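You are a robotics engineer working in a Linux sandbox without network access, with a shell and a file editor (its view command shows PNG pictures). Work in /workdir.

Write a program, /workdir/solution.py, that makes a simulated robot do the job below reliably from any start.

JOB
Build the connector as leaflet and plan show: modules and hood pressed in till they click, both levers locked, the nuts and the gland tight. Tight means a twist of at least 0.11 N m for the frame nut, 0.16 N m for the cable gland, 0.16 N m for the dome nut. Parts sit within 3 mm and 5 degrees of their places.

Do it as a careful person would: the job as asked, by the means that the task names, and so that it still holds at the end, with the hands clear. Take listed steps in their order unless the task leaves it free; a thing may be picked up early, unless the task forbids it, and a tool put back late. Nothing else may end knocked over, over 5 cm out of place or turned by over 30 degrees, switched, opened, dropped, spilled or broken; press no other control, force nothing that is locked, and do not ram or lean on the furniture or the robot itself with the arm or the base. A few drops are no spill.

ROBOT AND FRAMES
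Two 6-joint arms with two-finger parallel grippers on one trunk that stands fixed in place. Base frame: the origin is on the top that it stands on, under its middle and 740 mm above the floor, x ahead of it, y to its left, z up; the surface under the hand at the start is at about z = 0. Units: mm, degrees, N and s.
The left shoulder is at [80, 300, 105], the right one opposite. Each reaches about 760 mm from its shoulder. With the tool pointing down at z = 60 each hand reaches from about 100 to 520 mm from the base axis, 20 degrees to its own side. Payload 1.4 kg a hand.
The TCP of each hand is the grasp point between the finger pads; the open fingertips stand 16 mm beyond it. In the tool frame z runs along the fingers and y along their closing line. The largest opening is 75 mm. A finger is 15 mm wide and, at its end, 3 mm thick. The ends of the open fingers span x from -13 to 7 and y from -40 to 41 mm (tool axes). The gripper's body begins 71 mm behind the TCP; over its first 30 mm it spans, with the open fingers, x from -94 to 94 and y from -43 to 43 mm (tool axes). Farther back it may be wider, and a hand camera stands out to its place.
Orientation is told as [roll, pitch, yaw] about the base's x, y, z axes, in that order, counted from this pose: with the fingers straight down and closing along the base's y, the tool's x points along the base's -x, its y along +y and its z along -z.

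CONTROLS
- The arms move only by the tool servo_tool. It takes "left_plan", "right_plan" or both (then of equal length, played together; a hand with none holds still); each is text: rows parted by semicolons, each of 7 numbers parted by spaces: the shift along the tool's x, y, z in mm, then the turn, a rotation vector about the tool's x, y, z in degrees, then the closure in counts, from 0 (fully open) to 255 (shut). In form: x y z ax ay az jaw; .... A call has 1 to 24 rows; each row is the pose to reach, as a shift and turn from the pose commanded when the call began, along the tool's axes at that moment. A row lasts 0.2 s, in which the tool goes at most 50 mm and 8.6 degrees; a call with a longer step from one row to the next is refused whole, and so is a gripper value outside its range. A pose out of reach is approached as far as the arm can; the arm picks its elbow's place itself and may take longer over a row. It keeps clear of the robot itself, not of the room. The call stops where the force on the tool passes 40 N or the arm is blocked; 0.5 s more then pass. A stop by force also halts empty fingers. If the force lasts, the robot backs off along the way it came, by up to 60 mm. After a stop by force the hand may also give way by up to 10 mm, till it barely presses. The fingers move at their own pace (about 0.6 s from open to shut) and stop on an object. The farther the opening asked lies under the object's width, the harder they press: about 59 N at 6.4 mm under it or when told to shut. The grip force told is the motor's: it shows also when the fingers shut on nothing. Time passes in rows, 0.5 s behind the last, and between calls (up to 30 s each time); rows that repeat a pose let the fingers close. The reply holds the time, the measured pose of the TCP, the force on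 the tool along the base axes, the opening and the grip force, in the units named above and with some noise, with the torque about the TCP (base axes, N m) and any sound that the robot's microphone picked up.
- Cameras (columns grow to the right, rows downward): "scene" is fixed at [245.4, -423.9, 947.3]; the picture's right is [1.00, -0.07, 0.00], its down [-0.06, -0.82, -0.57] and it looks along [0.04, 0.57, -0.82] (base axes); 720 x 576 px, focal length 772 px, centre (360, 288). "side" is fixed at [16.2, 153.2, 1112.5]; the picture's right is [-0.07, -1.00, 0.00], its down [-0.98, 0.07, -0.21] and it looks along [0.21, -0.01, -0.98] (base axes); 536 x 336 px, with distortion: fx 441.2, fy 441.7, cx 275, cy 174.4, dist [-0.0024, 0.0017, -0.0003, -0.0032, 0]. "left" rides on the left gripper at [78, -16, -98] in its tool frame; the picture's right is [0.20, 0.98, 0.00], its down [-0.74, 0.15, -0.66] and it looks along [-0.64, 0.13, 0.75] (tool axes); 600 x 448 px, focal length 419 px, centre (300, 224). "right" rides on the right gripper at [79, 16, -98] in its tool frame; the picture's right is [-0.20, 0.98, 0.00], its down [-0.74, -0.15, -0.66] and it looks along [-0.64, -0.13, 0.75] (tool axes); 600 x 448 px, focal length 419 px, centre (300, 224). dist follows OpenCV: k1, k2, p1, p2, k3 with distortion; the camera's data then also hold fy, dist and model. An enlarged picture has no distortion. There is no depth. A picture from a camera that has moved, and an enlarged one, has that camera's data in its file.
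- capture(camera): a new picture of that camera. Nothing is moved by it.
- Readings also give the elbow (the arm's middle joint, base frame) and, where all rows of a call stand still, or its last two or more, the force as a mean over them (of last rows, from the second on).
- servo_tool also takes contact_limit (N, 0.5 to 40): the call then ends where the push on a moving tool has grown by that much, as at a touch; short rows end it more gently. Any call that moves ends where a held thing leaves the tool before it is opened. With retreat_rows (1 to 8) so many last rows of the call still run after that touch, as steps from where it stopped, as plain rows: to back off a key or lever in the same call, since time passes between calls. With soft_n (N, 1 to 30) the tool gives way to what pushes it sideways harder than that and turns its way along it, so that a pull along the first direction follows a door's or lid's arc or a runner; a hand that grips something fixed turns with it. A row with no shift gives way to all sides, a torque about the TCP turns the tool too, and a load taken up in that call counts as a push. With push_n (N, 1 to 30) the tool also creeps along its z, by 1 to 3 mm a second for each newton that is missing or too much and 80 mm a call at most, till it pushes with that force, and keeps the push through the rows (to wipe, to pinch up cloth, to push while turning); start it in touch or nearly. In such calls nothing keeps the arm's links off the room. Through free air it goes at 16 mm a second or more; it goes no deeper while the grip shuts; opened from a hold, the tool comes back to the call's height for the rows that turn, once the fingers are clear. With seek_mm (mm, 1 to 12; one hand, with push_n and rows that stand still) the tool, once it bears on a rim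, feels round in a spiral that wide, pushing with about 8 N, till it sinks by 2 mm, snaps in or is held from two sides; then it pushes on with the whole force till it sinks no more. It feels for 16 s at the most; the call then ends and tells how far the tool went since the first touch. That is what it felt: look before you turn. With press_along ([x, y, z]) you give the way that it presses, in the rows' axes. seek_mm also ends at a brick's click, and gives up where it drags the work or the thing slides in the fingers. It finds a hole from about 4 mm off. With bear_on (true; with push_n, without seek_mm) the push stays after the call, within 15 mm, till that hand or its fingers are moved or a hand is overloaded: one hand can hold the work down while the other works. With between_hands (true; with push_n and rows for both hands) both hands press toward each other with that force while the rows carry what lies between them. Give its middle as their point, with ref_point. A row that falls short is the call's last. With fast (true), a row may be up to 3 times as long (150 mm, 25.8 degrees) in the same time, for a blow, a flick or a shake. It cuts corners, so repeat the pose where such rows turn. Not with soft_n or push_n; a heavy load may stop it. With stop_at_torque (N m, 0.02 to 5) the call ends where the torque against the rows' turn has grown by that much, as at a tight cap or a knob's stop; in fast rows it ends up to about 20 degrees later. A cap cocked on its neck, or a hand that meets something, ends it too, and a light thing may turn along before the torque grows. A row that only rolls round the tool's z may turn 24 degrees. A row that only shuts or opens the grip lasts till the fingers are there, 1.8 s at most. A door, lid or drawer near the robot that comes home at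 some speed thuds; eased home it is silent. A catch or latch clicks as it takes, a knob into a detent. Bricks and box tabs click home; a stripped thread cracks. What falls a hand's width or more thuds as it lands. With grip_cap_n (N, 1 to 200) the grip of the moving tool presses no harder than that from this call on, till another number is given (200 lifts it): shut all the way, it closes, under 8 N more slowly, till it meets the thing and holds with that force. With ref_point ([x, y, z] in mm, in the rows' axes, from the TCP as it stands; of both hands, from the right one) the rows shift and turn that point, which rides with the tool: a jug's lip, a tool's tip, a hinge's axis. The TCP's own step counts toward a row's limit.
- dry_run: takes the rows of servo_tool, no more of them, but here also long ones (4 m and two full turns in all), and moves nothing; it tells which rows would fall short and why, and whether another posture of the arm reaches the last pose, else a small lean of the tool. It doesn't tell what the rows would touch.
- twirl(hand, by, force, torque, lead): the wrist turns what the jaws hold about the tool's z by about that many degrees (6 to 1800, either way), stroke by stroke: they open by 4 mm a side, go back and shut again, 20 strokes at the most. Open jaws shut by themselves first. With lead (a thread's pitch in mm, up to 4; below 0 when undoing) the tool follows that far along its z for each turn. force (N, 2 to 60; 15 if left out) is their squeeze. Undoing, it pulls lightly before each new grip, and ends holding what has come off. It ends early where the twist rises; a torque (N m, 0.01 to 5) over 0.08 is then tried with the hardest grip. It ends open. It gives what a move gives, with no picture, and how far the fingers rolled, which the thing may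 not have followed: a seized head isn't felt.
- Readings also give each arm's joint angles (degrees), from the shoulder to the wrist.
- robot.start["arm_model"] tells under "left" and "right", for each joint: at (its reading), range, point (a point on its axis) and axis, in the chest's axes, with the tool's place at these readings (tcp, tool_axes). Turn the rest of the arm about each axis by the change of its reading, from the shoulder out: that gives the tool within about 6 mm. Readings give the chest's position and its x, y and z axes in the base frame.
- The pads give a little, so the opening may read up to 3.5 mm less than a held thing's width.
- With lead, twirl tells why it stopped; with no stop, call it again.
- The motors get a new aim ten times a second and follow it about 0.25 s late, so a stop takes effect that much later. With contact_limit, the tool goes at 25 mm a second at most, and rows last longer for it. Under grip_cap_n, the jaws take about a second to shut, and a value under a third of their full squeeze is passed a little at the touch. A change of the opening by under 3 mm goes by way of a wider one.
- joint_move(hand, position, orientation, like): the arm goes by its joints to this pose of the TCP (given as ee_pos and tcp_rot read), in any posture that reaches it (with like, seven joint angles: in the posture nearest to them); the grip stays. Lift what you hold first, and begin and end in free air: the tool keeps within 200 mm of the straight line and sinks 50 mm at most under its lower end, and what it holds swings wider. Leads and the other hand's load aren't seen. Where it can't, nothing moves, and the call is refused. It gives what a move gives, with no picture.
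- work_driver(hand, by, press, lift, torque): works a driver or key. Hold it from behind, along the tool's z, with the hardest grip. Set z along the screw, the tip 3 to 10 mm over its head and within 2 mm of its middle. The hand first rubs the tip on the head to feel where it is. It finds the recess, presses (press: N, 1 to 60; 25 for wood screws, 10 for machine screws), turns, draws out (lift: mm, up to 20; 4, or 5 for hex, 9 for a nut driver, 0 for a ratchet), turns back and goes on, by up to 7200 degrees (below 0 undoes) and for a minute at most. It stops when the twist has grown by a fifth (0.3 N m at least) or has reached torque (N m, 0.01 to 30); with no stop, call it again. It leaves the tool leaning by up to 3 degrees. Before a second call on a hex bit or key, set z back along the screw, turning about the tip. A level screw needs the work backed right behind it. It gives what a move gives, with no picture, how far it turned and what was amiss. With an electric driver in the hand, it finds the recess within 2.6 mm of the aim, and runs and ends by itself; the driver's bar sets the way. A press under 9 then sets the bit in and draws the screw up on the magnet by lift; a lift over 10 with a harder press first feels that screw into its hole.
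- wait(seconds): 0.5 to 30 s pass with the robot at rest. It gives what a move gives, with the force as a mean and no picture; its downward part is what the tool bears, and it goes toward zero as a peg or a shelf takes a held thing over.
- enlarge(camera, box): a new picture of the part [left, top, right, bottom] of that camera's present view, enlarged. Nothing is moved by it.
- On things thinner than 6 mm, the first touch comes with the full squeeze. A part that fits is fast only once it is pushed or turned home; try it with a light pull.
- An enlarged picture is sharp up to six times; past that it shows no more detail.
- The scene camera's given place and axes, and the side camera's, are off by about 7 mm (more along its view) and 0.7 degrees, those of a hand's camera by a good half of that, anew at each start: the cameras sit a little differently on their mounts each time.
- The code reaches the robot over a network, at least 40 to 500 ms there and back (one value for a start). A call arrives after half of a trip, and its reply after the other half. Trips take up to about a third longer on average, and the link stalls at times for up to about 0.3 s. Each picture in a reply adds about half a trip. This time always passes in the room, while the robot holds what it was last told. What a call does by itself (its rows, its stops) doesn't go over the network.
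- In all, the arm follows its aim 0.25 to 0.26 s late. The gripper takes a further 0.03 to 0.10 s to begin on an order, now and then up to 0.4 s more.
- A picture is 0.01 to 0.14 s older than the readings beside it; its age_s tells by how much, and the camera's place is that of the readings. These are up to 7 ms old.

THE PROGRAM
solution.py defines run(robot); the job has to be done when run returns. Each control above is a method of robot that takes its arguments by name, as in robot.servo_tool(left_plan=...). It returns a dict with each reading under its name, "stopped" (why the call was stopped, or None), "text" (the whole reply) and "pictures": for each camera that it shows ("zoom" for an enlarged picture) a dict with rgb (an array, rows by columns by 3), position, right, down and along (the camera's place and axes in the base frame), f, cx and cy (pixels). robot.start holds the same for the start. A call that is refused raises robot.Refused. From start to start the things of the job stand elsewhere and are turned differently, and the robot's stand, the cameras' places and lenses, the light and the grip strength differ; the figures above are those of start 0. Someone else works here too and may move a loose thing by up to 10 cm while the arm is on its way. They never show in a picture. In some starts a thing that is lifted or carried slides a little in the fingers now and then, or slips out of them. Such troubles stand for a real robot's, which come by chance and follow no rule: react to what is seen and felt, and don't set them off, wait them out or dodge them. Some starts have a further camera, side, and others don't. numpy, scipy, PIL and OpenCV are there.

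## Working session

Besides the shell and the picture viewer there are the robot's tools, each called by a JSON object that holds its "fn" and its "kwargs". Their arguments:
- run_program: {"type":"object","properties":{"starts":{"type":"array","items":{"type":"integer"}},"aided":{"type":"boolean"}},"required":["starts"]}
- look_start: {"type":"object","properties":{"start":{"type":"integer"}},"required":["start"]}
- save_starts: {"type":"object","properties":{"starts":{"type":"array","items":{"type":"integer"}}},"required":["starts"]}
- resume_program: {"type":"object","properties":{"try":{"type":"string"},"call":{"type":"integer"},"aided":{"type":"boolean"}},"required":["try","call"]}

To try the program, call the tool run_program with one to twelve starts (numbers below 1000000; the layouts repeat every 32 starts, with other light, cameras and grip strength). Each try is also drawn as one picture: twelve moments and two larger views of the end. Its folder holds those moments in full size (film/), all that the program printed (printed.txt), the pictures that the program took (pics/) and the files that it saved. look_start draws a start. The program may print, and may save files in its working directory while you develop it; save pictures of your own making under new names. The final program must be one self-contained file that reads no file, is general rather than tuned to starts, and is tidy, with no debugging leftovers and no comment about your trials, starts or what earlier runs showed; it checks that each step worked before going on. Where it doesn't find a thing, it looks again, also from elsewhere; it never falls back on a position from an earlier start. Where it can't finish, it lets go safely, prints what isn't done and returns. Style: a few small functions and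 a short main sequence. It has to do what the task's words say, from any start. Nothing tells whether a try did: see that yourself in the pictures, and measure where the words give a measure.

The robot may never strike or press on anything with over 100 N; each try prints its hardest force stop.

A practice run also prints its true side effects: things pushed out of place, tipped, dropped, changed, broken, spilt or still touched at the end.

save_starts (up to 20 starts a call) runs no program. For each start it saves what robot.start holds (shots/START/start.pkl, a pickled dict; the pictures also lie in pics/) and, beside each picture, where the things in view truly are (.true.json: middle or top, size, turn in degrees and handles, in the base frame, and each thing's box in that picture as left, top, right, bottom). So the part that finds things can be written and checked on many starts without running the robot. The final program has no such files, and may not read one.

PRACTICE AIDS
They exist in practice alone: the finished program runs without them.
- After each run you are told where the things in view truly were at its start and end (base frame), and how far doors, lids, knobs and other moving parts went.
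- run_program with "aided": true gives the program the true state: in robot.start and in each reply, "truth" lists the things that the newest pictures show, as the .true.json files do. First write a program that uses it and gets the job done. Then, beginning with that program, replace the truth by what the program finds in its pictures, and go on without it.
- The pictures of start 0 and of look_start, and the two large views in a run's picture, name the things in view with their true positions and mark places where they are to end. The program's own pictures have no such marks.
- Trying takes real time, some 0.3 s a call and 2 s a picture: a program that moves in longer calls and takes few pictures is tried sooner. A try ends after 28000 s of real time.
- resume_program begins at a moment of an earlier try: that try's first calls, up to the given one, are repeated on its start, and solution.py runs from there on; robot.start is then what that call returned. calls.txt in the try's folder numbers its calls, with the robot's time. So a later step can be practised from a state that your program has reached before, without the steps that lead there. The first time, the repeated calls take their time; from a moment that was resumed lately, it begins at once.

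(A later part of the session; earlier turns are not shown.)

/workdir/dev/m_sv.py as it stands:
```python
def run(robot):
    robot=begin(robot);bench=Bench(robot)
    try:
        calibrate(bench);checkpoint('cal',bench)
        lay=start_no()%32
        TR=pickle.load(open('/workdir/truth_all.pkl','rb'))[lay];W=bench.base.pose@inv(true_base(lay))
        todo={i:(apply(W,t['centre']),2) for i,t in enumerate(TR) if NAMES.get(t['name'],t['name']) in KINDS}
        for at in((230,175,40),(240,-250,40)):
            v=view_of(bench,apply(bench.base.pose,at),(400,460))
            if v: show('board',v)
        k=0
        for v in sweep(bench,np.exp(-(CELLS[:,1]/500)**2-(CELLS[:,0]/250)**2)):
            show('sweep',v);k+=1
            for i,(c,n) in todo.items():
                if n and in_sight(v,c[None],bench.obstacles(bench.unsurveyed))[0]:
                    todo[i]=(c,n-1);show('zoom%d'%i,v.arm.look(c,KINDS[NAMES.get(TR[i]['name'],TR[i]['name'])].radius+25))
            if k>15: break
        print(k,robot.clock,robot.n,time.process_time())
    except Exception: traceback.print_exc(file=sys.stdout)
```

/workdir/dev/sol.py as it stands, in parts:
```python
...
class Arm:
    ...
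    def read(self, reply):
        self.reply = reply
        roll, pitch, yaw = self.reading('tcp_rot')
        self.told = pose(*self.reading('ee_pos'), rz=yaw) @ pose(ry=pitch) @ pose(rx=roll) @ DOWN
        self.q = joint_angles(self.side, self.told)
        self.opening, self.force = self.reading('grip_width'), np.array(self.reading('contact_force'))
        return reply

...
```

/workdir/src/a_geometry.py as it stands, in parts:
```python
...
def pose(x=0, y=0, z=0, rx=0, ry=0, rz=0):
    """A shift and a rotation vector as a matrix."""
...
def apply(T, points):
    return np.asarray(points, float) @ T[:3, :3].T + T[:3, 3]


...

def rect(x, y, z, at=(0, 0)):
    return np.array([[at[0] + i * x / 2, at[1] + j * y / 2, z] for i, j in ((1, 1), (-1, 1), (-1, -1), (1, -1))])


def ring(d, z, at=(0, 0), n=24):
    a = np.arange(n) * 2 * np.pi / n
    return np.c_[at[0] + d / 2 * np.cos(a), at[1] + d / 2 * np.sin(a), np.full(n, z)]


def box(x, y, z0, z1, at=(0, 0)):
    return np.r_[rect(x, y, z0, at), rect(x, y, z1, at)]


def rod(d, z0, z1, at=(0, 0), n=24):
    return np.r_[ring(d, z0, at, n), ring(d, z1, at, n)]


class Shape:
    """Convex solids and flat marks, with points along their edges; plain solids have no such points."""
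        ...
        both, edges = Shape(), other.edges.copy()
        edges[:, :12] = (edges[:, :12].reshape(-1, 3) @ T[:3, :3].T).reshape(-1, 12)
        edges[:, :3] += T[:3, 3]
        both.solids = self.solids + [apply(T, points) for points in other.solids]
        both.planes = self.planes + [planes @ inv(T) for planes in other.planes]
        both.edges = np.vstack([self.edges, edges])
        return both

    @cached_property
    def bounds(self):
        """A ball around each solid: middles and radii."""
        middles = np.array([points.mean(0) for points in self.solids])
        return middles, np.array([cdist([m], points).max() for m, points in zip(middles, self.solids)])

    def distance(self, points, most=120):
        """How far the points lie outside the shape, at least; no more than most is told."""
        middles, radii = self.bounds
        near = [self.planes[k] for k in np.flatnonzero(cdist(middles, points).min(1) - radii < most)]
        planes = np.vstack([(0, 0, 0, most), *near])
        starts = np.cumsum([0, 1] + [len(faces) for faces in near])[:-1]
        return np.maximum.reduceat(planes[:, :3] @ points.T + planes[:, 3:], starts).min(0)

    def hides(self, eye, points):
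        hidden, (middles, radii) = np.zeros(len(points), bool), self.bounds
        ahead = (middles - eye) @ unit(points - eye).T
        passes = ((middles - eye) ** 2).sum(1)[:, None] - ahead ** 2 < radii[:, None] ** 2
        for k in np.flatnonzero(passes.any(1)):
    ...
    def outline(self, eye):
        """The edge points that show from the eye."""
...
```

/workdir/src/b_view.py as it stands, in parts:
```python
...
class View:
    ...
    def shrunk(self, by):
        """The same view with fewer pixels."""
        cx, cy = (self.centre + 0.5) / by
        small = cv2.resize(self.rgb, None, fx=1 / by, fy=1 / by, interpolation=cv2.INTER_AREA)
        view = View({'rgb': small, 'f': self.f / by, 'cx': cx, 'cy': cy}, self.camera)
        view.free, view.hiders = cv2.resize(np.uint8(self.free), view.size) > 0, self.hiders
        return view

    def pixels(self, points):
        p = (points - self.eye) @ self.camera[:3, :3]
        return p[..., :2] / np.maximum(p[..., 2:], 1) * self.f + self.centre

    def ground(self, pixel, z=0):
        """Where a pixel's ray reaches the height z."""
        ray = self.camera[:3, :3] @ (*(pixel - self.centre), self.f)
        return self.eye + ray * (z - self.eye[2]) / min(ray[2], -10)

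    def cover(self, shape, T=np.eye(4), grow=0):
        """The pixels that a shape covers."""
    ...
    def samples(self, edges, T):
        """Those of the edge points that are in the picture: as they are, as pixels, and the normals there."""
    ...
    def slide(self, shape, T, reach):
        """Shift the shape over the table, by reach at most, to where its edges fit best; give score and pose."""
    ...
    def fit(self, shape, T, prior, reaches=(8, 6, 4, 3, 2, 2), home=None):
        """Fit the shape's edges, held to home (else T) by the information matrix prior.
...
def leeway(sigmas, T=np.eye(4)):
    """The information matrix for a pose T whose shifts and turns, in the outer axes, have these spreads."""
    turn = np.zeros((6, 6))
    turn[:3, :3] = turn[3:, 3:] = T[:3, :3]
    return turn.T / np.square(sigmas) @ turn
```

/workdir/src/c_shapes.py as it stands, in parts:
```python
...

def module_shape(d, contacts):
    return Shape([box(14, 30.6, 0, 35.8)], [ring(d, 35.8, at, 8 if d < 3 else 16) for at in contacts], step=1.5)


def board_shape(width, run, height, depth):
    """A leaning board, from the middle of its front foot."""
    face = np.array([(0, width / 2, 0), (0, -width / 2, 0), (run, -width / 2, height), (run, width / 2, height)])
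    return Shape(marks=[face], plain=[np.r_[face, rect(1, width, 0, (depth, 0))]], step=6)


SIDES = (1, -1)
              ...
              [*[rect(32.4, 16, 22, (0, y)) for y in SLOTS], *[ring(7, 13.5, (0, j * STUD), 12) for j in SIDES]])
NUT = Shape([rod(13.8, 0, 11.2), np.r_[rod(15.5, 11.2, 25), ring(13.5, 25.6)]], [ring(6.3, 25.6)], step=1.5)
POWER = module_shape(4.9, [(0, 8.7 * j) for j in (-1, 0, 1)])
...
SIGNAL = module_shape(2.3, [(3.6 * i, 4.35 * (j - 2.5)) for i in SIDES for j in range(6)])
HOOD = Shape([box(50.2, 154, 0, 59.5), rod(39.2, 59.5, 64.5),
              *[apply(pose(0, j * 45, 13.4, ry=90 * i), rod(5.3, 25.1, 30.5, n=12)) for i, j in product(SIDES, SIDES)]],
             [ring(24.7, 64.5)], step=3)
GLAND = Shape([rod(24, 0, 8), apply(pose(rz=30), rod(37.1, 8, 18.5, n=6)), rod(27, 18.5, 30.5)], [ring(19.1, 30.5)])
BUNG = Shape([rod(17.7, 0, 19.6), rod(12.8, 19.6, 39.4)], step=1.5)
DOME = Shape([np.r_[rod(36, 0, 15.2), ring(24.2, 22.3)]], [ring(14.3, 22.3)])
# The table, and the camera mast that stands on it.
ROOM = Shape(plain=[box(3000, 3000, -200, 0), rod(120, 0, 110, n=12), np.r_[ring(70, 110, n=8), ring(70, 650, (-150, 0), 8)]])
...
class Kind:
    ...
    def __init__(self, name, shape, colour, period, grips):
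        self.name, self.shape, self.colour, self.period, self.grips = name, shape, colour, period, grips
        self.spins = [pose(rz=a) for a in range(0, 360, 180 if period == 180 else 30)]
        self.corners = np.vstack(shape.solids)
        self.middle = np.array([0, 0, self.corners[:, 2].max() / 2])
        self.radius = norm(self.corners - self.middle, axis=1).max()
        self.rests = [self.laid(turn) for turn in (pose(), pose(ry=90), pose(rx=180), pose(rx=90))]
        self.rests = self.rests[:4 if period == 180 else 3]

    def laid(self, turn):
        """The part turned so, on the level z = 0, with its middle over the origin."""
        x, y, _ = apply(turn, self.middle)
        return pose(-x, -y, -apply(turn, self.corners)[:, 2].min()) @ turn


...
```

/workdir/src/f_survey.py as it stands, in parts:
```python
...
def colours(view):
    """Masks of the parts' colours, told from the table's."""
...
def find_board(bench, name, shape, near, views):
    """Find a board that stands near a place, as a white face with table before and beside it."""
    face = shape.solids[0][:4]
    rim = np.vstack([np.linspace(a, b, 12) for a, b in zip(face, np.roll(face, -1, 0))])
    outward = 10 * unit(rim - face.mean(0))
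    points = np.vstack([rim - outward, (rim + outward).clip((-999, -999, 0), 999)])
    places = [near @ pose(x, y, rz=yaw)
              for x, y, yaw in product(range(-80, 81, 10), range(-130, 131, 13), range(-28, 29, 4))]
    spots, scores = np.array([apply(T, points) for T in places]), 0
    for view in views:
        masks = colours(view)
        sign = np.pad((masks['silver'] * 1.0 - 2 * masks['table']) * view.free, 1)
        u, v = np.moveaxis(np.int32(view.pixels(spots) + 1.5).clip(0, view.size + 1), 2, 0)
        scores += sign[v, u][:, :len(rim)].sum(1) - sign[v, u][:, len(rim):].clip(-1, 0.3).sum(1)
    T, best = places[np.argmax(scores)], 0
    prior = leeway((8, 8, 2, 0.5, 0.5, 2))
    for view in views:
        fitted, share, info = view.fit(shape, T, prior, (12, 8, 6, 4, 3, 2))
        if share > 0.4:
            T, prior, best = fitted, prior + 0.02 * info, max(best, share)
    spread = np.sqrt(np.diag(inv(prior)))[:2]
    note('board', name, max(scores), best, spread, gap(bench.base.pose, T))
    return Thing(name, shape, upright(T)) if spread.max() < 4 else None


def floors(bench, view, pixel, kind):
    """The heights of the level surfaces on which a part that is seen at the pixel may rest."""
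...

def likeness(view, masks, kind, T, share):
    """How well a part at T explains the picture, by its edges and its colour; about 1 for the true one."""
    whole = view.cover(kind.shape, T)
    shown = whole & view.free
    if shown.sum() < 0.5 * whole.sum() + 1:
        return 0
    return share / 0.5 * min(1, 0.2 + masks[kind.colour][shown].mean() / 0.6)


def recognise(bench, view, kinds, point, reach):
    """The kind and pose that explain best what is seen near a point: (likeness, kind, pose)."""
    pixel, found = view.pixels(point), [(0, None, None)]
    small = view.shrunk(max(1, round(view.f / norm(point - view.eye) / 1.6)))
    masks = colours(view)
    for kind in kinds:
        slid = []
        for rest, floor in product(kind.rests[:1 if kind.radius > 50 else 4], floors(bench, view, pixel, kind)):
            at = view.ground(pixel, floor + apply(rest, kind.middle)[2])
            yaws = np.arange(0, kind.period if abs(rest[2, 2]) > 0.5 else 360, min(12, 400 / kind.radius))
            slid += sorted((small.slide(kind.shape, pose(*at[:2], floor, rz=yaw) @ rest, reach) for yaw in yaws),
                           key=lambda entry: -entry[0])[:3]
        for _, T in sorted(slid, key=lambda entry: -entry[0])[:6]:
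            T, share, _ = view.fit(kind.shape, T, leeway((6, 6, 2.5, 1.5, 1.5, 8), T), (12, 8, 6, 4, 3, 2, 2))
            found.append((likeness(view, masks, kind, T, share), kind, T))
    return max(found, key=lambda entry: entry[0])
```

View /workdir/pics/m.png

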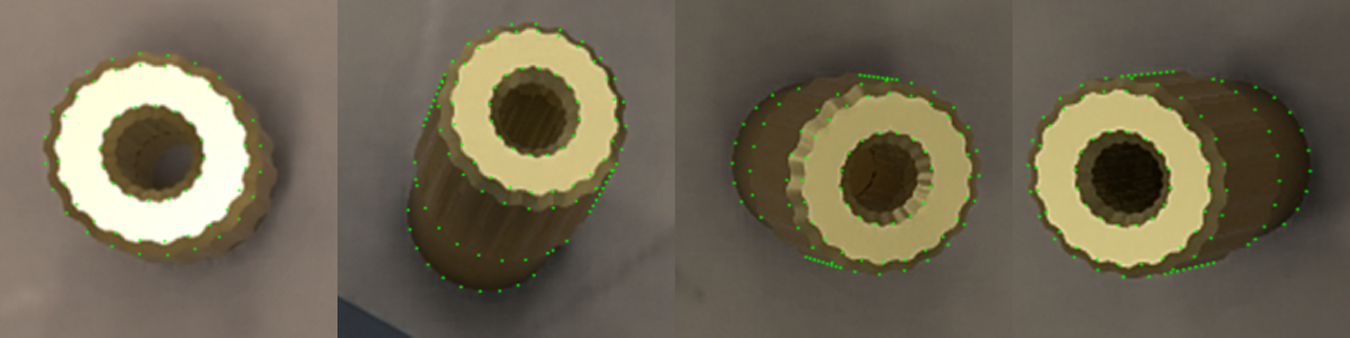

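```bash
cd /workdir && python3 - <<'E'
p='/workdir/src/c_shapes.py';s=open(p).read()
a=s.index("def module_shape");b=s.index("def board_shape")
s=s[:a]+'''def module_shape(diameters, contacts):
    rings = [ring(d, 35.8, at, 8 if d < 5 else 14) for d in diameters for at in contacts]
    return Shape([box(14.1, 30.6, 0, 35.8)], rings, step=1.5)


'''+s[b:]
s=s.replace("plain=[np.r_[face, rect(1, width, 0, (depth, 0))]], step=6)","plain=[np.r_[face - (6, 0, 0), rect(1, width, 0, (depth, 0))]], step=6)")
a=s.index("NUT = Shape");b=s.index("HOOD = Shape")
s=s[:a]+'''NUT = Shape([rod(14, 0.4, 12.1), rod(16.4, 12.1, 25.1)],
            [ring(7.85, 26.1, n=16), ring(14.3, 26.1), ring(7.85, 0, n=16)[::-1]], step=1.5)
POWER = module_shape((6, 7.85), [(0, 8.7 * j) for j in (-1, 0, 1)])
AIR = module_shape((7.6, 9.3), [(0, 6.54 * j) for j in SIDES])
SIGNAL = module_shape((2.3, 4.1), [(3.62 * i, 4.36 * (j - 2.5)) for i in SIDES for j in range(6)])
'''+s[b:]
a=s.index("GLAND = Shape");b=s.index("# The table, and")
s=s[:a]+'''GLAND = Shape([rod(23, 0, 7.4), apply(pose(rz=30), rod(36.5, 7.4, 18.7, n=6)), rod(27.05, 18.7, 30)],
              [ring(25.2, 31.1), ring(21.1, 31.1), ring(19.15, 30), ring(19.15, 0)[::-1]])
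BUNG = Shape([rod(17.9, 0.6, 20.4), rod(13.05, 20.4, 39)], step=1.5)
DOME = Shape([rod(35.9, 0.6, 15), np.r_[ring(33.3, 19), ring(24.2, 22.1)]],
             [ring(15.2, 22.1), ring(27, 0)[::-1]], [rod(33.1, 15, 19)])
'''+s[b:]
s=s.replace('''        self.rests = self.rests[:4 if period == 180 else 3]
''','''        self.rests = self.rests[:4 if period == 180 else 3]
        self.slants = [self.laid(turn) for turn in (pose(ry=20), pose(rx=20), pose(ry=45), pose(ry=68))]
''')
open(p,'w').write(s)
p='/workdir/src/b_view.py';s=open(p).read()
s=s.replace('''    @cached_property
    def edge_maps(self):
        """How strong an edge there is near each pixel, for twelve directions."""
        gx, gy = (cv2.Sobel(self.tone, -1, i, 1 - i, scale=1 / 8) for i in (1, 0))
        xx, xy, yy = (product_ @ np.ones(3, np.float32) for product_ in (gx * gx, gx * gy, gy * gy))
''','''    @cached_property
    def slopes(self):
        """The products of the picture's slopes: xx, xy and yy."""
        gx, gy = (cv2.Sobel(self.tone, -1, i, 1 - i, scale=1 / 8) for i in (1, 0))
        return [square @ np.ones(3, np.float32) for square in (gx * gx, gx * gy, gy * gy)]

    @cached_property
    def edge_maps(self):
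        """How strong an edge there is near each pixel, for twelve directions."""
        xx, xy, yy = self.slopes
''')
open(p,'w').write(s)
p='/workdir/src/f_survey.py';s=open(p).read()
s=s.replace("face = shape.solids[0][:4]","face = shape.solids[0][:4] + (6, 0, 0)")
a=s.index("def likeness")
s=s[:a]+'''def likeness(view, masks, kind, T, share):
    """How well a part at T explains the picture's edges and colours; near 1 for the true one."""
    whole = view.cover(kind.shape, T, 1)
    shown, near = whole & view.free, np.zeros(whole.shape, np.uint8)
    if shown.sum() < 0.5 * whole.sum() + 1:
        return 0
    for at in view.samples(kind.shape.outline(apply(inv(T), view.eye)), T)[1].round().astype(int).tolist():
        cv2.circle(near, at, round(1 + 0.8 * view.f / norm(T[:3, 3] - view.eye)), 1, -1)
    energy = (view.slopes[0][shown] + view.slopes[2][shown]).clip(10, 200) - 9.9
    explained = energy @ near[shown] / energy.sum()
    return 1.4 * share * explained ** 0.5 * min(1, 0.2 + masks[kind.colour][shown].mean() / 0.6)


def recognise(bench, view, kinds, point, reach):
    """The kind and pose that explain best what is seen near a point: (likeness, kind, pose)."""
    pixel, masks, found = view.pixels(point), colours(view), [(0, None, None)]
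    small = view.shrunk(max(1, round(view.f / norm(point - view.eye) / 1.6)))

    def best_guesses(kind, rests):
        slid = []
        for rest, floor in product(rests, floors(bench, view, pixel, kind)):
            at = view.ground(pixel, floor + apply(rest, kind.middle)[2])
            yaws = np.arange(0, kind.period if abs(rest[2, 2]) > 0.99 else 360, min(12, 400 / kind.radius))
            slid += ranked(small.slide(kind.shape, pose(*at[:2], floor, rz=yaw) @ rest, reach) for yaw in yaws)[:3]
        return [T for _, T in ranked(slid)[:6]]

    def weigh(kind, guesses, sigmas, doubt):
        for T in guesses:
            T, share, _ = view.fit(kind.shape, T, leeway(sigmas, T), (12, 8, 6, 4, 3, 2, 2))
            found.append((likeness(view, masks, kind, T, share) * (1 - doubt - 0.02 * (1 - T[2, 2])), kind, T))

    for kind in kinds:
        weigh(kind, best_guesses(kind, kind.rests[:1 if kind.radius > 50 else 4]), (6, 6, 2.5, 1.5, 1.5, 8), 0)
    score, kind, T = ranked(found)[0]
    if 0.2 < score < 0.8:
        weigh(kind, [T] + best_guesses(kind, kind.slants + kind.rests[1:]), (6, 6, 6, 12, 12, 12), 0.12)
    return ranked(found)[0]
'''
open(p,'w').write(s)
p='/workdir/src/a_geometry.py';s=open(p).read()
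s=s.replace('''def rect(x, y, z''','''def ranked(entries):
    """The entries by their first item, the highest first."""
    return sorted(entries, key=lambda entry: -entry[0])


def rect(x, y, z''')
open(p,'w').write(s)
E
python3 build.py dev/m_sv.py;time (python3 dev/t_rec.py "STARTS[:5]" a > /tmp/a.txt & python3 dev/t_rec.py "STARTS[5:]" m; wait; cat /tmp/a.txt)
```

```text
1218 lines
14 77 signal module L 0.50 rival 0.18 frame nut tilt 0/10 err 4.5
14 93 signal module L 1.01 rival 0.31 gland tilt 0/10 err 4.3
14 106 hood L 0.56 rival 0.10 frame tilt 0/0 err 2.0
20 76 hood L 0.58 rival 0.13 frame tilt 0/0 err 4.8
20 80 hood L 0.56 rival 0.12 frame tilt 0/0 err 1.3
31 89 signal module L 0.72 rival 0.20 frame nut tilt 179/0 err 2.3
31 106 hood L 0.54 rival 0.11 frame tilt 0/0 err 1.9
frame 8 [0.78 0.78 0.82] 0.15
frame nut 16 [0.72 0.73 0.87] 0.09
power module 19 [0.63 0.82 1.01] 0.37
hood 10 [0.54 0.56 0.64] 0.15
signal module 18 [0.5  0.69 1.  ] 0.39
bung 8 [0.65 0.67 0.88] 0.0
dome nut 10 [0.61 0.61 0.76] 0.31
air module 14 [0.91 0.92 0.94] 0.06
gland 10 [0.62 0.7  0.76] 0.22
0 77 frame nut L 0.75 rival 0.05 signal module tilt 0/0 err 8.3
0 78 frame nut L 0.60 rival 0.07 signal module tilt 0/0 err 6.3
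0 91 dome nut L 0.77 rival 0.16 power module tilt 1/0 err 7.2
0 102 power module L 0.64 rival 0.28 dome nut tilt 62/55 err 0.8
0 127 frame nut L 0.78 rival 0.03 signal module tilt 1/0 err 7.2
3 92 frame nut L 0.00 rival 0.00 None tilt -1/0 err -1.0
bung 7 [0.78 0.86 0.94] 0.0
air module 17 [0.76 0.81 0.91] 0.17
dome nut 8 [0.68 0.69 0.72] 0.23
hood 8 [0.61 0.63 0.66] 0.17
frame nut 19 [0.   0.71 0.87] 0.1
power module 18 [0.64 0.8  1.03] 0.37
gland 9 [0.61 0.63 0.73] 0.16
signal module 13 [0.69 0.79 0.98] 0.17
frame 8 [0.63 0.76 0.88] 0.13
real	2m30.773s
user	4m18.327s
sys	0m6.114s
```

```bash
cd /workdir && for r in 028 029 030; do echo == $r; awk '/^def run/{f=1} f' runs/${r}_start2/solution.py | cut -c1-330; done; cut -c1-230 runs/030_start2/dbg.txt | tail -32; grep -h snap runs/025_start2/dbg.txt | cut -c1-250 | head -3
```

```text
== 028
def run(robot):
    robot,bench=resume(robot,'/workdir/runs/027_start2/ck_mod2.pkl',435)
    try:
        arm=bench.arms[0];watch('air');arm.jaw=126
        T=arm.tool();T[2,3]=96+16;arm.line(pose(z=22)@T);arm.set_jaws(0);arm.settle(pose(z=20)@T,.7)
        arm.line(pose(z=-45)@T,50,contact_limit=22);arm.line(pose(z=35)@T);watch('hood')
        arm,part,seat,width=fetch(bench,'hood',pose(0,0,66),45)
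        T=bench.base.pose@seat@inv(part.in_hand)
        arm.settle(pose(-70,0,42)@T,2);v=arm.look();look_at_load(v,part);W=see_work(bench,arm,v)
        arm.settle(pose(70,0,42)@T,2);v=arm.look();look_at_load(v,part);W2=see_work(bench,arm,v)
        T=W@pose(*gap(W,W2)/2)@seat@inv(part.in_hand)
        arm.settle(pose(z=38)@T,1);arm.settle(pose(z=18)@T,.5)
        bench.tmp=(arm,part,seat,width,T);checkpoint('hood',bench)
        arm.line(pose(z=3)@T,30);arm.settle(pose(z=3)@T,.5,2)
        trim=arm.aim-arm.q
        for h in (0,-3,-6,-9,-12,-16,-22,-28,-34,-40,-48,-56): 
            arm.follow([arm.joints(pose(z=h)@T)+trim])
            if arm.force[2]>30: break
    except Exception: traceback.print_exc(file=sys.stdout)
== 029
def run(robot):
    robot,bench=resume(robot,'/workdir/runs/028_start2/ck_hood.pkl',479)
    try:
        arm,part,seat,width,T=bench.tmp;watch('hood')
        leave(bench,arm,part,pose(z=-7.5)@seat,width);arm.set_jaws(0);checkpoint('hooded',bench)
        for side in (1,-1):
            c=apply(bench.base.pose,(0,side*85,45))
            st=varied(list(bench.viewpoints(arm,c,(170,220),(30,50,65))),6)
            for q in st:
                try: bench.go(arm,q)
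                except Trouble as e: note(e);continue
                v=arm.look();W=see_work(bench,arm,v);v=arm.look(c,65);show('lever',v,(assembly(bench),W))
    except Exception: traceback.print_exc(file=sys.stdout)
== 030
def run(robot):
    robot,bench=resume(robot,'/workdir/runs/029_start2/ck_hooded.pkl',485)
    try:
        arm=bench.arms[0];watch('lock');bench.base.shape=BASE.plus(LEVER,lever_pose(1,0)).plus(LEVER,lever_pose(-1,0))
        for side in (1,-1):
            obstacles=bench.obstacles();plans=[]
            for lean,turn in product((15,25,35,45),(0,180)):
                G=pose(rz=90-90*side)@pose(rx=-lean)@pose(rz=90+turn)@DOWN@pose(z=-8)
                at=lambda a,G=G:bench.base.pose@pose(*apply(lever_pose(side,a),(0,99,37)))@G
                plans.append((sum(awkwardness(bench,arm,at(a),30,72,obstacles) for a in (0,35)),lean,turn,at))
            note([p[:3] for p in plans]);at=best_of(plans)[3]
            arm.set_jaws(75);bench.go(arm,arm.joints(at(0)@pose(z=-50)));v=arm.look();W=see_work(bench,arm,v);D=W@inv(bench.base.pose)
            arm.settle(D@at(0)@pose(z=-30),1.5);arm.settle(D@at(0),1);arm.set_jaws(0);arm.anchor()
            D=arm.tool()@inv(at(0))
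            for a in (8,16,22,27,31,35,39,43,47,52,58):
                arm.follow([arm.joints(D@at(a))],40)
                if norm(arm.force)>25 or arm.sounds and a>40: break
            arm.anchor();arm.set_jaws(75);arm.line(arm.tool()@pose(z=-50));bench.base.shape=BASE.plus(LEVER,lever_pose(1,35)).plus(LEVER,lever_pose(-1,35*(side<0)));see_work(bench,arm,arm.look())
        checkpoint('locked',bench)
    except Exception: traceback.print_exc(file=sys.stdout)
#503 drive 1 {} [280.2 289.6 59.9] [-2.00 -1.40 -10.3] 59.40 {'T': [(283, 277, 54, 17.8), (283, 101, 41, 35.0)]}
#504 drive 1 {} [280.3 288.4 62.6] [-1.50 -0.80 -10.1] 59.40 {'T': [(283, 277, 56, 15.1), (283, 101, 41, 35.0)]}
#505 drive 1 {} [280.5 288.2 64.4] [-3.10 -1.50 -11.6] 59.40 {'T': [(283, 276, 57, 13.2), (283, 101, 41, 35.0)]}
#506 drive 1 {} [280.5 287.1 67.6] [-1.00 -1.00 -10.5] 59.40 {'T': [(283, 275, 59, 10.1), (283, 101, 41, 35.0)]}
#507 drive 1 {} [280.7 284.8 72.3] [-2.80 1.30 -9.00] 59.60 {'T': [(283, 274, 63, 4.8), (283, 101, 41, 35.0)]}
#508 drive 1 {} [280.7 282.4 76.7] [-4.00 1.90 -8.00] 59.60 {'heard': 'click', 'T': [(283, 272, 66, 0.0), (283, 101, 41, 35.0)]}
#510 drive 1 {} [281.2 283.6 76.2] [0.10 1.20 -0.40] 75.00 {'T': [(283, 272, 66, -0.0), (283, 101, 41, 35.0)]}
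#511 drive 3 {} [281.4 292.1 124.1] [0.00 -0.70 -0.60] 75.00 {'T': [(283, 272, 66, -0.0), (283, 101, 41, 35.0)]}
#512 work 0.76 [-1.30 1.54 1.45 -0.06 0.74 0.28]
#512 [(np.float64(3.8090376598739963), 15, 0), (inf, 15, 180), (np.float64(inf), 25, 0), (inf, 25, 180), (inf, 35, 0), (inf, 35, 180), (inf, 45, 0), (inf, 45, 180)]
#513 drive 1 {} [281.6 292.1 124.0] [-0.30 -0.40 0.00] 75.00 {'T': [(283, 272, 66, -0.0), (283, 101, 41, 35.0)]}
#514 drive 24 {} [292.1 92.4 171.2] [1.70 -0.90 1.90] 75.00 {'T': [(283, 101, 41, 35.0), (283, 272, 66, -0.0)]}
#515 drive 5 {} [281.4 68.2 95.1] [1.40 -2.30 1.60] 75.00 {'T': [(283, 101, 41, 35.0), (283, 272, 66, -0.0)]}
#516 work 0.37 [0.22 2.28 0.54 0.24 0.53 -0.16]
#517 drive 2 {} [282.1 75.5 74.8] [-0.20 -0.60 1.40] 75.00 {'T': [(283, 101, 41, 35.0), (283, 272, 66, -0.0)]}
#518 drive 2 {} [282.4 84.2 45.5] [-0.30 -1.00 2.00] 75.00 {'T': [(283, 101, 41, 35.0), (283, 272, 66, -0.0)]}
#519 drive 1 {} [282.8 84.9 43.5] [0.00 0.20 0.50] 59.20 {'T': [(283, 101, 41, 35.0), (283, 272, 66, -0.0)]}
#521 drive 1 {} [282.5 84.7 44.0] [-2.10 5.20 -5.10] 59.20 {'T': [(283, 101, 41, 35.0), (283, 272, 66, -0.0)]}
#522 drive 1 {} [282.6 84.5 46.3] [-2.50 4.40 -7.00] 59.20 {'T': [(283, 101, 42, 33.0), (283, 272, 66, -0.0)]}
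#523 drive 1 {} [282.5 84.2 49.4] [1.10 -2.10 -7.40] 59.50 {'T': [(283, 101, 44, 30.3), (283, 272, 66, -0.0)]}
#524 drive 1 {} [283.2 85.1 50.7] [-2.10 2.20 -9.30] 59.50 {'T': [(283, 101, 45, 28.8), (283, 272, 66, -0.0)]}
#525 drive 1 {} [283.4 85.4 52.9] [-2.70 1.50 -9.00] 59.50 {'T': [(283, 101, 47, 26.8), (283, 272, 66, -0.0)]}
#526 drive 1 {} [283.4 85.4 55.2] [-2.60 2.50 -9.70] 59.50 {'T': [(283, 102, 49, 24.5), (283, 272, 66, -0.0)]}
#527 drive 1 {} [283.6 86.0 57.6] [-2.70 1.80 -8.70] 59.40 {'T': [(283, 102, 50, 22.2), (283, 272, 66, -0.0)]}
#528 drive 1 {} [283.3 86.6 60.8] [-3.30 1.80 -10.1] 59.60 {'T': [(283, 102, 53, 18.9), (283, 272, 66, -0.0)]}
#529 drive 1 {} [283.8 87.6 64.3] [-1.90 -0.40 -8.30] 59.60 {'T': [(283, 103, 56, 15.3), (283, 272, 66, -0.0)]}
#530 drive 1 {} [283.8 88.4 67.3] [-0.60 -3.20 -8.60] 59.60 {'T': [(283, 104, 58, 12.5), (283, 272, 66, -0.0)]}
#531 drive 1 {} [283.7 90.3 70.2] [-5.80 3.90 -10.6] 59.60 {'T': [(283, 105, 60, 8.9), (283, 272, 66, -0.0)]}
#533 drive 1 {} [283.2 89.2 69.4] [0.70 -2.00 0.40] 75.20 {'T': [(283, 105, 60, 8.9), (283, 272, 66, -0.0)]}
#534 drive 3 {} [284.6 80.5 119.4] [-1.60 3.50 -1.40] 75.20 {'T': [(283, 105, 60, 8.9), (283, 272, 66, -0.0)]}
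#535 work 0.56 [-1.48 0.31 0.50 -0.32 0.69 0.14]
#535 CHECKPOINT locked clock 966.70 cpu 7.69
```

```bash
cd /workdir && ls && wc -l src/*.py && cat build.py && cat src/a_geometry.py
```

```text
build.py
dev
kin0.py
pics
runs
shots
solution.py
src
src_old
start0
summ.py
summ2.py
truth_all.pkl
  166 src/a_geometry.py
  139 src/b_view.py
  121 src/c_shapes.py
  202 src/d_arm.py
  224 src/e_bench.py
  158 src/f_survey.py
  107 src/g_handle.py
 1117 total
"""python3 build.py [dev main file] : joins src/*.py; without a dev file builds the final program (note() calls stripped)"""
import sys,glob,ast
src=''.join(open(f).read() for f in sorted(glob.glob('/workdir/src/*.py')))
def strip(src):
    lines=src.split('\n');drop=set()
    for n in ast.walk(ast.parse(src)):
        if isinstance(n,ast.Expr) and isinstance(n.value,ast.Call) and getattr(n.value.func,'id','') in('note','show','checkpoint'): drop|=set(range(n.lineno-1,n.end_lineno))
    return '\n'.join(l for i,l in enumerate(lines) if i not in drop).rstrip()+'\n'
harness=open('/workdir/dev/harness.py').read()
open('/workdir/dev/sol.py','w').write(src+'\n'+harness)
if len(sys.argv)>1: out=src+'\n'+harness+'\n'+''.join(open(f).read() for f in sys.argv[1:])
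else: out=strip(src)
compile(out,'solution.py','exec');open('/workdir/solution.py','w').write(out);print(len(out.split('\n')),'lines')
"""Build the modular connector with two arms and their hand cameras.

Every part is found by fitting its edges in the pictures. The same fits, on the fixed base, correct
the arms' readings. Poses are 4 x 4 matrices in the robot's frame; units are mm, degrees and N.
"""
import math
from functools import cached_property, lru_cache
from itertools import product

import cv2
import numpy as np
from numpy.linalg import inv, norm
from scipy.spatial import ConvexHull
from scipy.spatial.distance import cdist


class Trouble(Exception):
    """A step did not work."""


# ---------------------------------------------------------------- geometry

def pose(x=0, y=0, z=0, rx=0, ry=0, rz=0):
    """A shift and a rotation vector as a matrix."""
    angle = math.hypot(rx, ry, rz) or 1e-12
    a, b, c = float(rx) / angle, float(ry) / angle, float(rz) / angle
    s, k = math.sin(math.radians(angle)), 1 - math.cos(math.radians(angle))
    return np.array([(1 - k * (b * b + c * c), k * a * b - s * c, k * a * c + s * b, x),
                     (k * a * b + s * c, 1 - k * (a * a + c * c), k * b * c - s * a, y),
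                     (k * a * c - s * b, k * b * c + s * a, 1 - k * (a * a + b * b), z), (0, 0, 0, 1.0)])


def gap(A, B):
    """The shift and rotation vector that lead from A to B, in A's axes."""
    D = inv(A) @ B
    axis = np.array([D[2, 1] - D[1, 2], D[0, 2] - D[2, 0], D[1, 0] - D[0, 1]]) / 2
    sine = math.hypot(*axis) or 1e-12
    angle = math.atan2(sine, D.trace() / 2 - 1)
    turn = cv2.Rodrigues(D[:3, :3])[0].ravel() if angle > 3 else axis * angle / sine
    return np.concatenate([D[:3, 3], np.degrees(turn)])


def apply(T, points):
    return np.asarray(points, float) @ T[:3, :3].T + T[:3, 3]


def unit(v):
    return v / norm(v, axis=-1, keepdims=True)


def about(point, turn):
    """The motion that turns by a rotation vector about a point."""
    return pose(*point, *turn) @ pose(*-np.asarray(point, float))


def carry(T):
    """The matrix that takes a small shift and turn from T's axes to the outer ones."""
    A = np.zeros((6, 6))
    A[:3, :3] = A[3:, 3:] = T[:3, :3]
    x, y, z = np.radians(T[:3, 3])
    A[:3, 3:] = np.array([(0, -z, y), (z, 0, -x), (-y, x, 0)]) @ T[:3, :3]
    return A


def heading(T):
    return np.degrees(np.arctan2(T[1, 0], T[0, 0]))


def upright(T, z=0):
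    """The pose on a level surface that is nearest to T."""
    return pose(T[0, 3], T[1, 3], z, rz=heading(T))


def ranked(entries):
    """The entries by their first item, the highest first."""
    return sorted(entries, key=lambda entry: -entry[0])


def rect(x, y, z, at=(0, 0)):
    return np.array([[at[0] + i * x / 2, at[1] + j * y / 2, z] for i, j in ((1, 1), (-1, 1), (-1, -1), (1, -1))])


def ring(d, z, at=(0, 0), n=24):
    a = np.arange(n) * 2 * np.pi / n
    return np.c_[at[0] + d / 2 * np.cos(a), at[1] + d / 2 * np.sin(a), np.full(n, z)]


def box(x, y, z0, z1, at=(0, 0)):
    return np.r_[rect(x, y, z0, at), rect(x, y, z1, at)]


def rod(d, z0, z1, at=(0, 0), n=24):
    return np.r_[ring(d, z0, at, n), ring(d, z1, at, n)]


class Shape:
    """Convex solids and flat marks, with points along their edges; plain solids have no such points."""

    def __init__(self, solids=(), marks=(), plain=(), step=2.0):
        self.solids = [np.asarray(points, float) for points in (*solids, *plain)]
        hulls = [ConvexHull(points) for points in self.solids]
        self.planes = [np.unique(hull.equations.round(5), axis=0) for hull in hulls]
        lines = []
        for hull in hulls[:len(solids)]:
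            for i, neighbours in enumerate(hull.neighbors):
                for j in neighbours[neighbours > i]:
                    n1, n2 = hull.equations[[i, j], :3]
                    if n1 @ n2 < 0.9999:
                        ends = hull.points[np.intersect1d(hull.simplices[i], hull.simplices[j])]
                        lines.append((*ends, n1, n2, n1 @ n2 < 0.85))
        for points in marks:
            n = unit(np.cross(points[1] - points[0], points[2] - points[1]))
            lines += [(a, b, n, n, True) for a, b in zip(points, np.roll(points, -1, 0))]
        rows = [np.zeros((0, 13))]
        for a, b, n1, n2, sharp in lines:
            count = max(1, round(norm(b - a) / step))
            along = (np.arange(count)[:, None] + 0.5) / count
            rows.append(np.c_[a + (b - a) * along, np.tile(np.r_[unit(b - a), n1, n2, sharp], (count, 1))])
        self.edges = np.vstack(rows)  # point, direction, both faces' normals, sharp or not

    def plus(self, other, T):
        """This shape with another one set at T."""
        both, edges = Shape(), other.edges.copy()
        edges[:, :12] = (edges[:, :12].reshape(-1, 3) @ T[:3, :3].T).reshape(-1, 12)
        edges[:, :3] += T[:3, 3]
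        both.solids = self.solids + [apply(T, points) for points in other.solids]
        both.planes = self.planes + [planes @ inv(T) for planes in other.planes]
        both.edges = np.vstack([self.edges, edges])
        return both

    @cached_property
    def bounds(self):
        """A ball around each solid: middles and radii."""
        middles = np.array([points.mean(0) for points in self.solids])
        return middles, np.array([cdist([m], points).max() for m, points in zip(middles, self.solids)])

    def distance(self, points, most=120):
        """How far the points lie outside the shape, at least; no more than most is told."""
        middles, radii = self.bounds
        near = [self.planes[k] for k in np.flatnonzero(cdist(middles, points).min(1) - radii < most)]
        planes = np.vstack([(0, 0, 0, most), *near])
        starts = np.cumsum([0, 1] + [len(faces) for faces in near])[:-1]
        return np.maximum.reduceat(planes[:, :3] @ points.T + planes[:, 3:], starts).min(0)

    def hides(self, eye, points):
        hidden, (middles, radii) = np.zeros(len(points), bool), self.bounds
        ahead = (middles - eye) @ unit(points - eye).T
        passes = ((middles - eye) ** 2).sum(1)[:, None] - ahead ** 2 < radii[:, None] ** 2
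        for k in np.flatnonzero(passes.any(1)):
            planes, rays = self.planes[k], np.flatnonzero(passes[k])
            a = planes[:, :3] @ points[rays].T + planes[:, 3:] + 0.05
            b = (planes[:, :3] @ eye + planes[:, 3] + 0.05)[:, None]
            t = a / (a - b + 1e-12)
            enter = np.where(a > 0, np.where(b > 0, 9, t), 0).max(0)
            hidden[rays] |= enter < np.where((b > 0) & (a <= 0), t, 1).min(0)
        return hidden

    def outline(self, eye):
        """The edge points that show from the eye."""
        edges = self.edges
        sight = unit(eye - edges[:, :3])
        f1, f2 = (sight * edges[:, 6:9]).sum(1), (sight * edges[:, 9:12]).sum(1)
        edges = edges[np.where(edges[:, 12] > 0, np.maximum(f1, f2) > 0.12, f1 * f2 < 0)]
        return edges[~self.hides(eye, edges[:, :3])]
```

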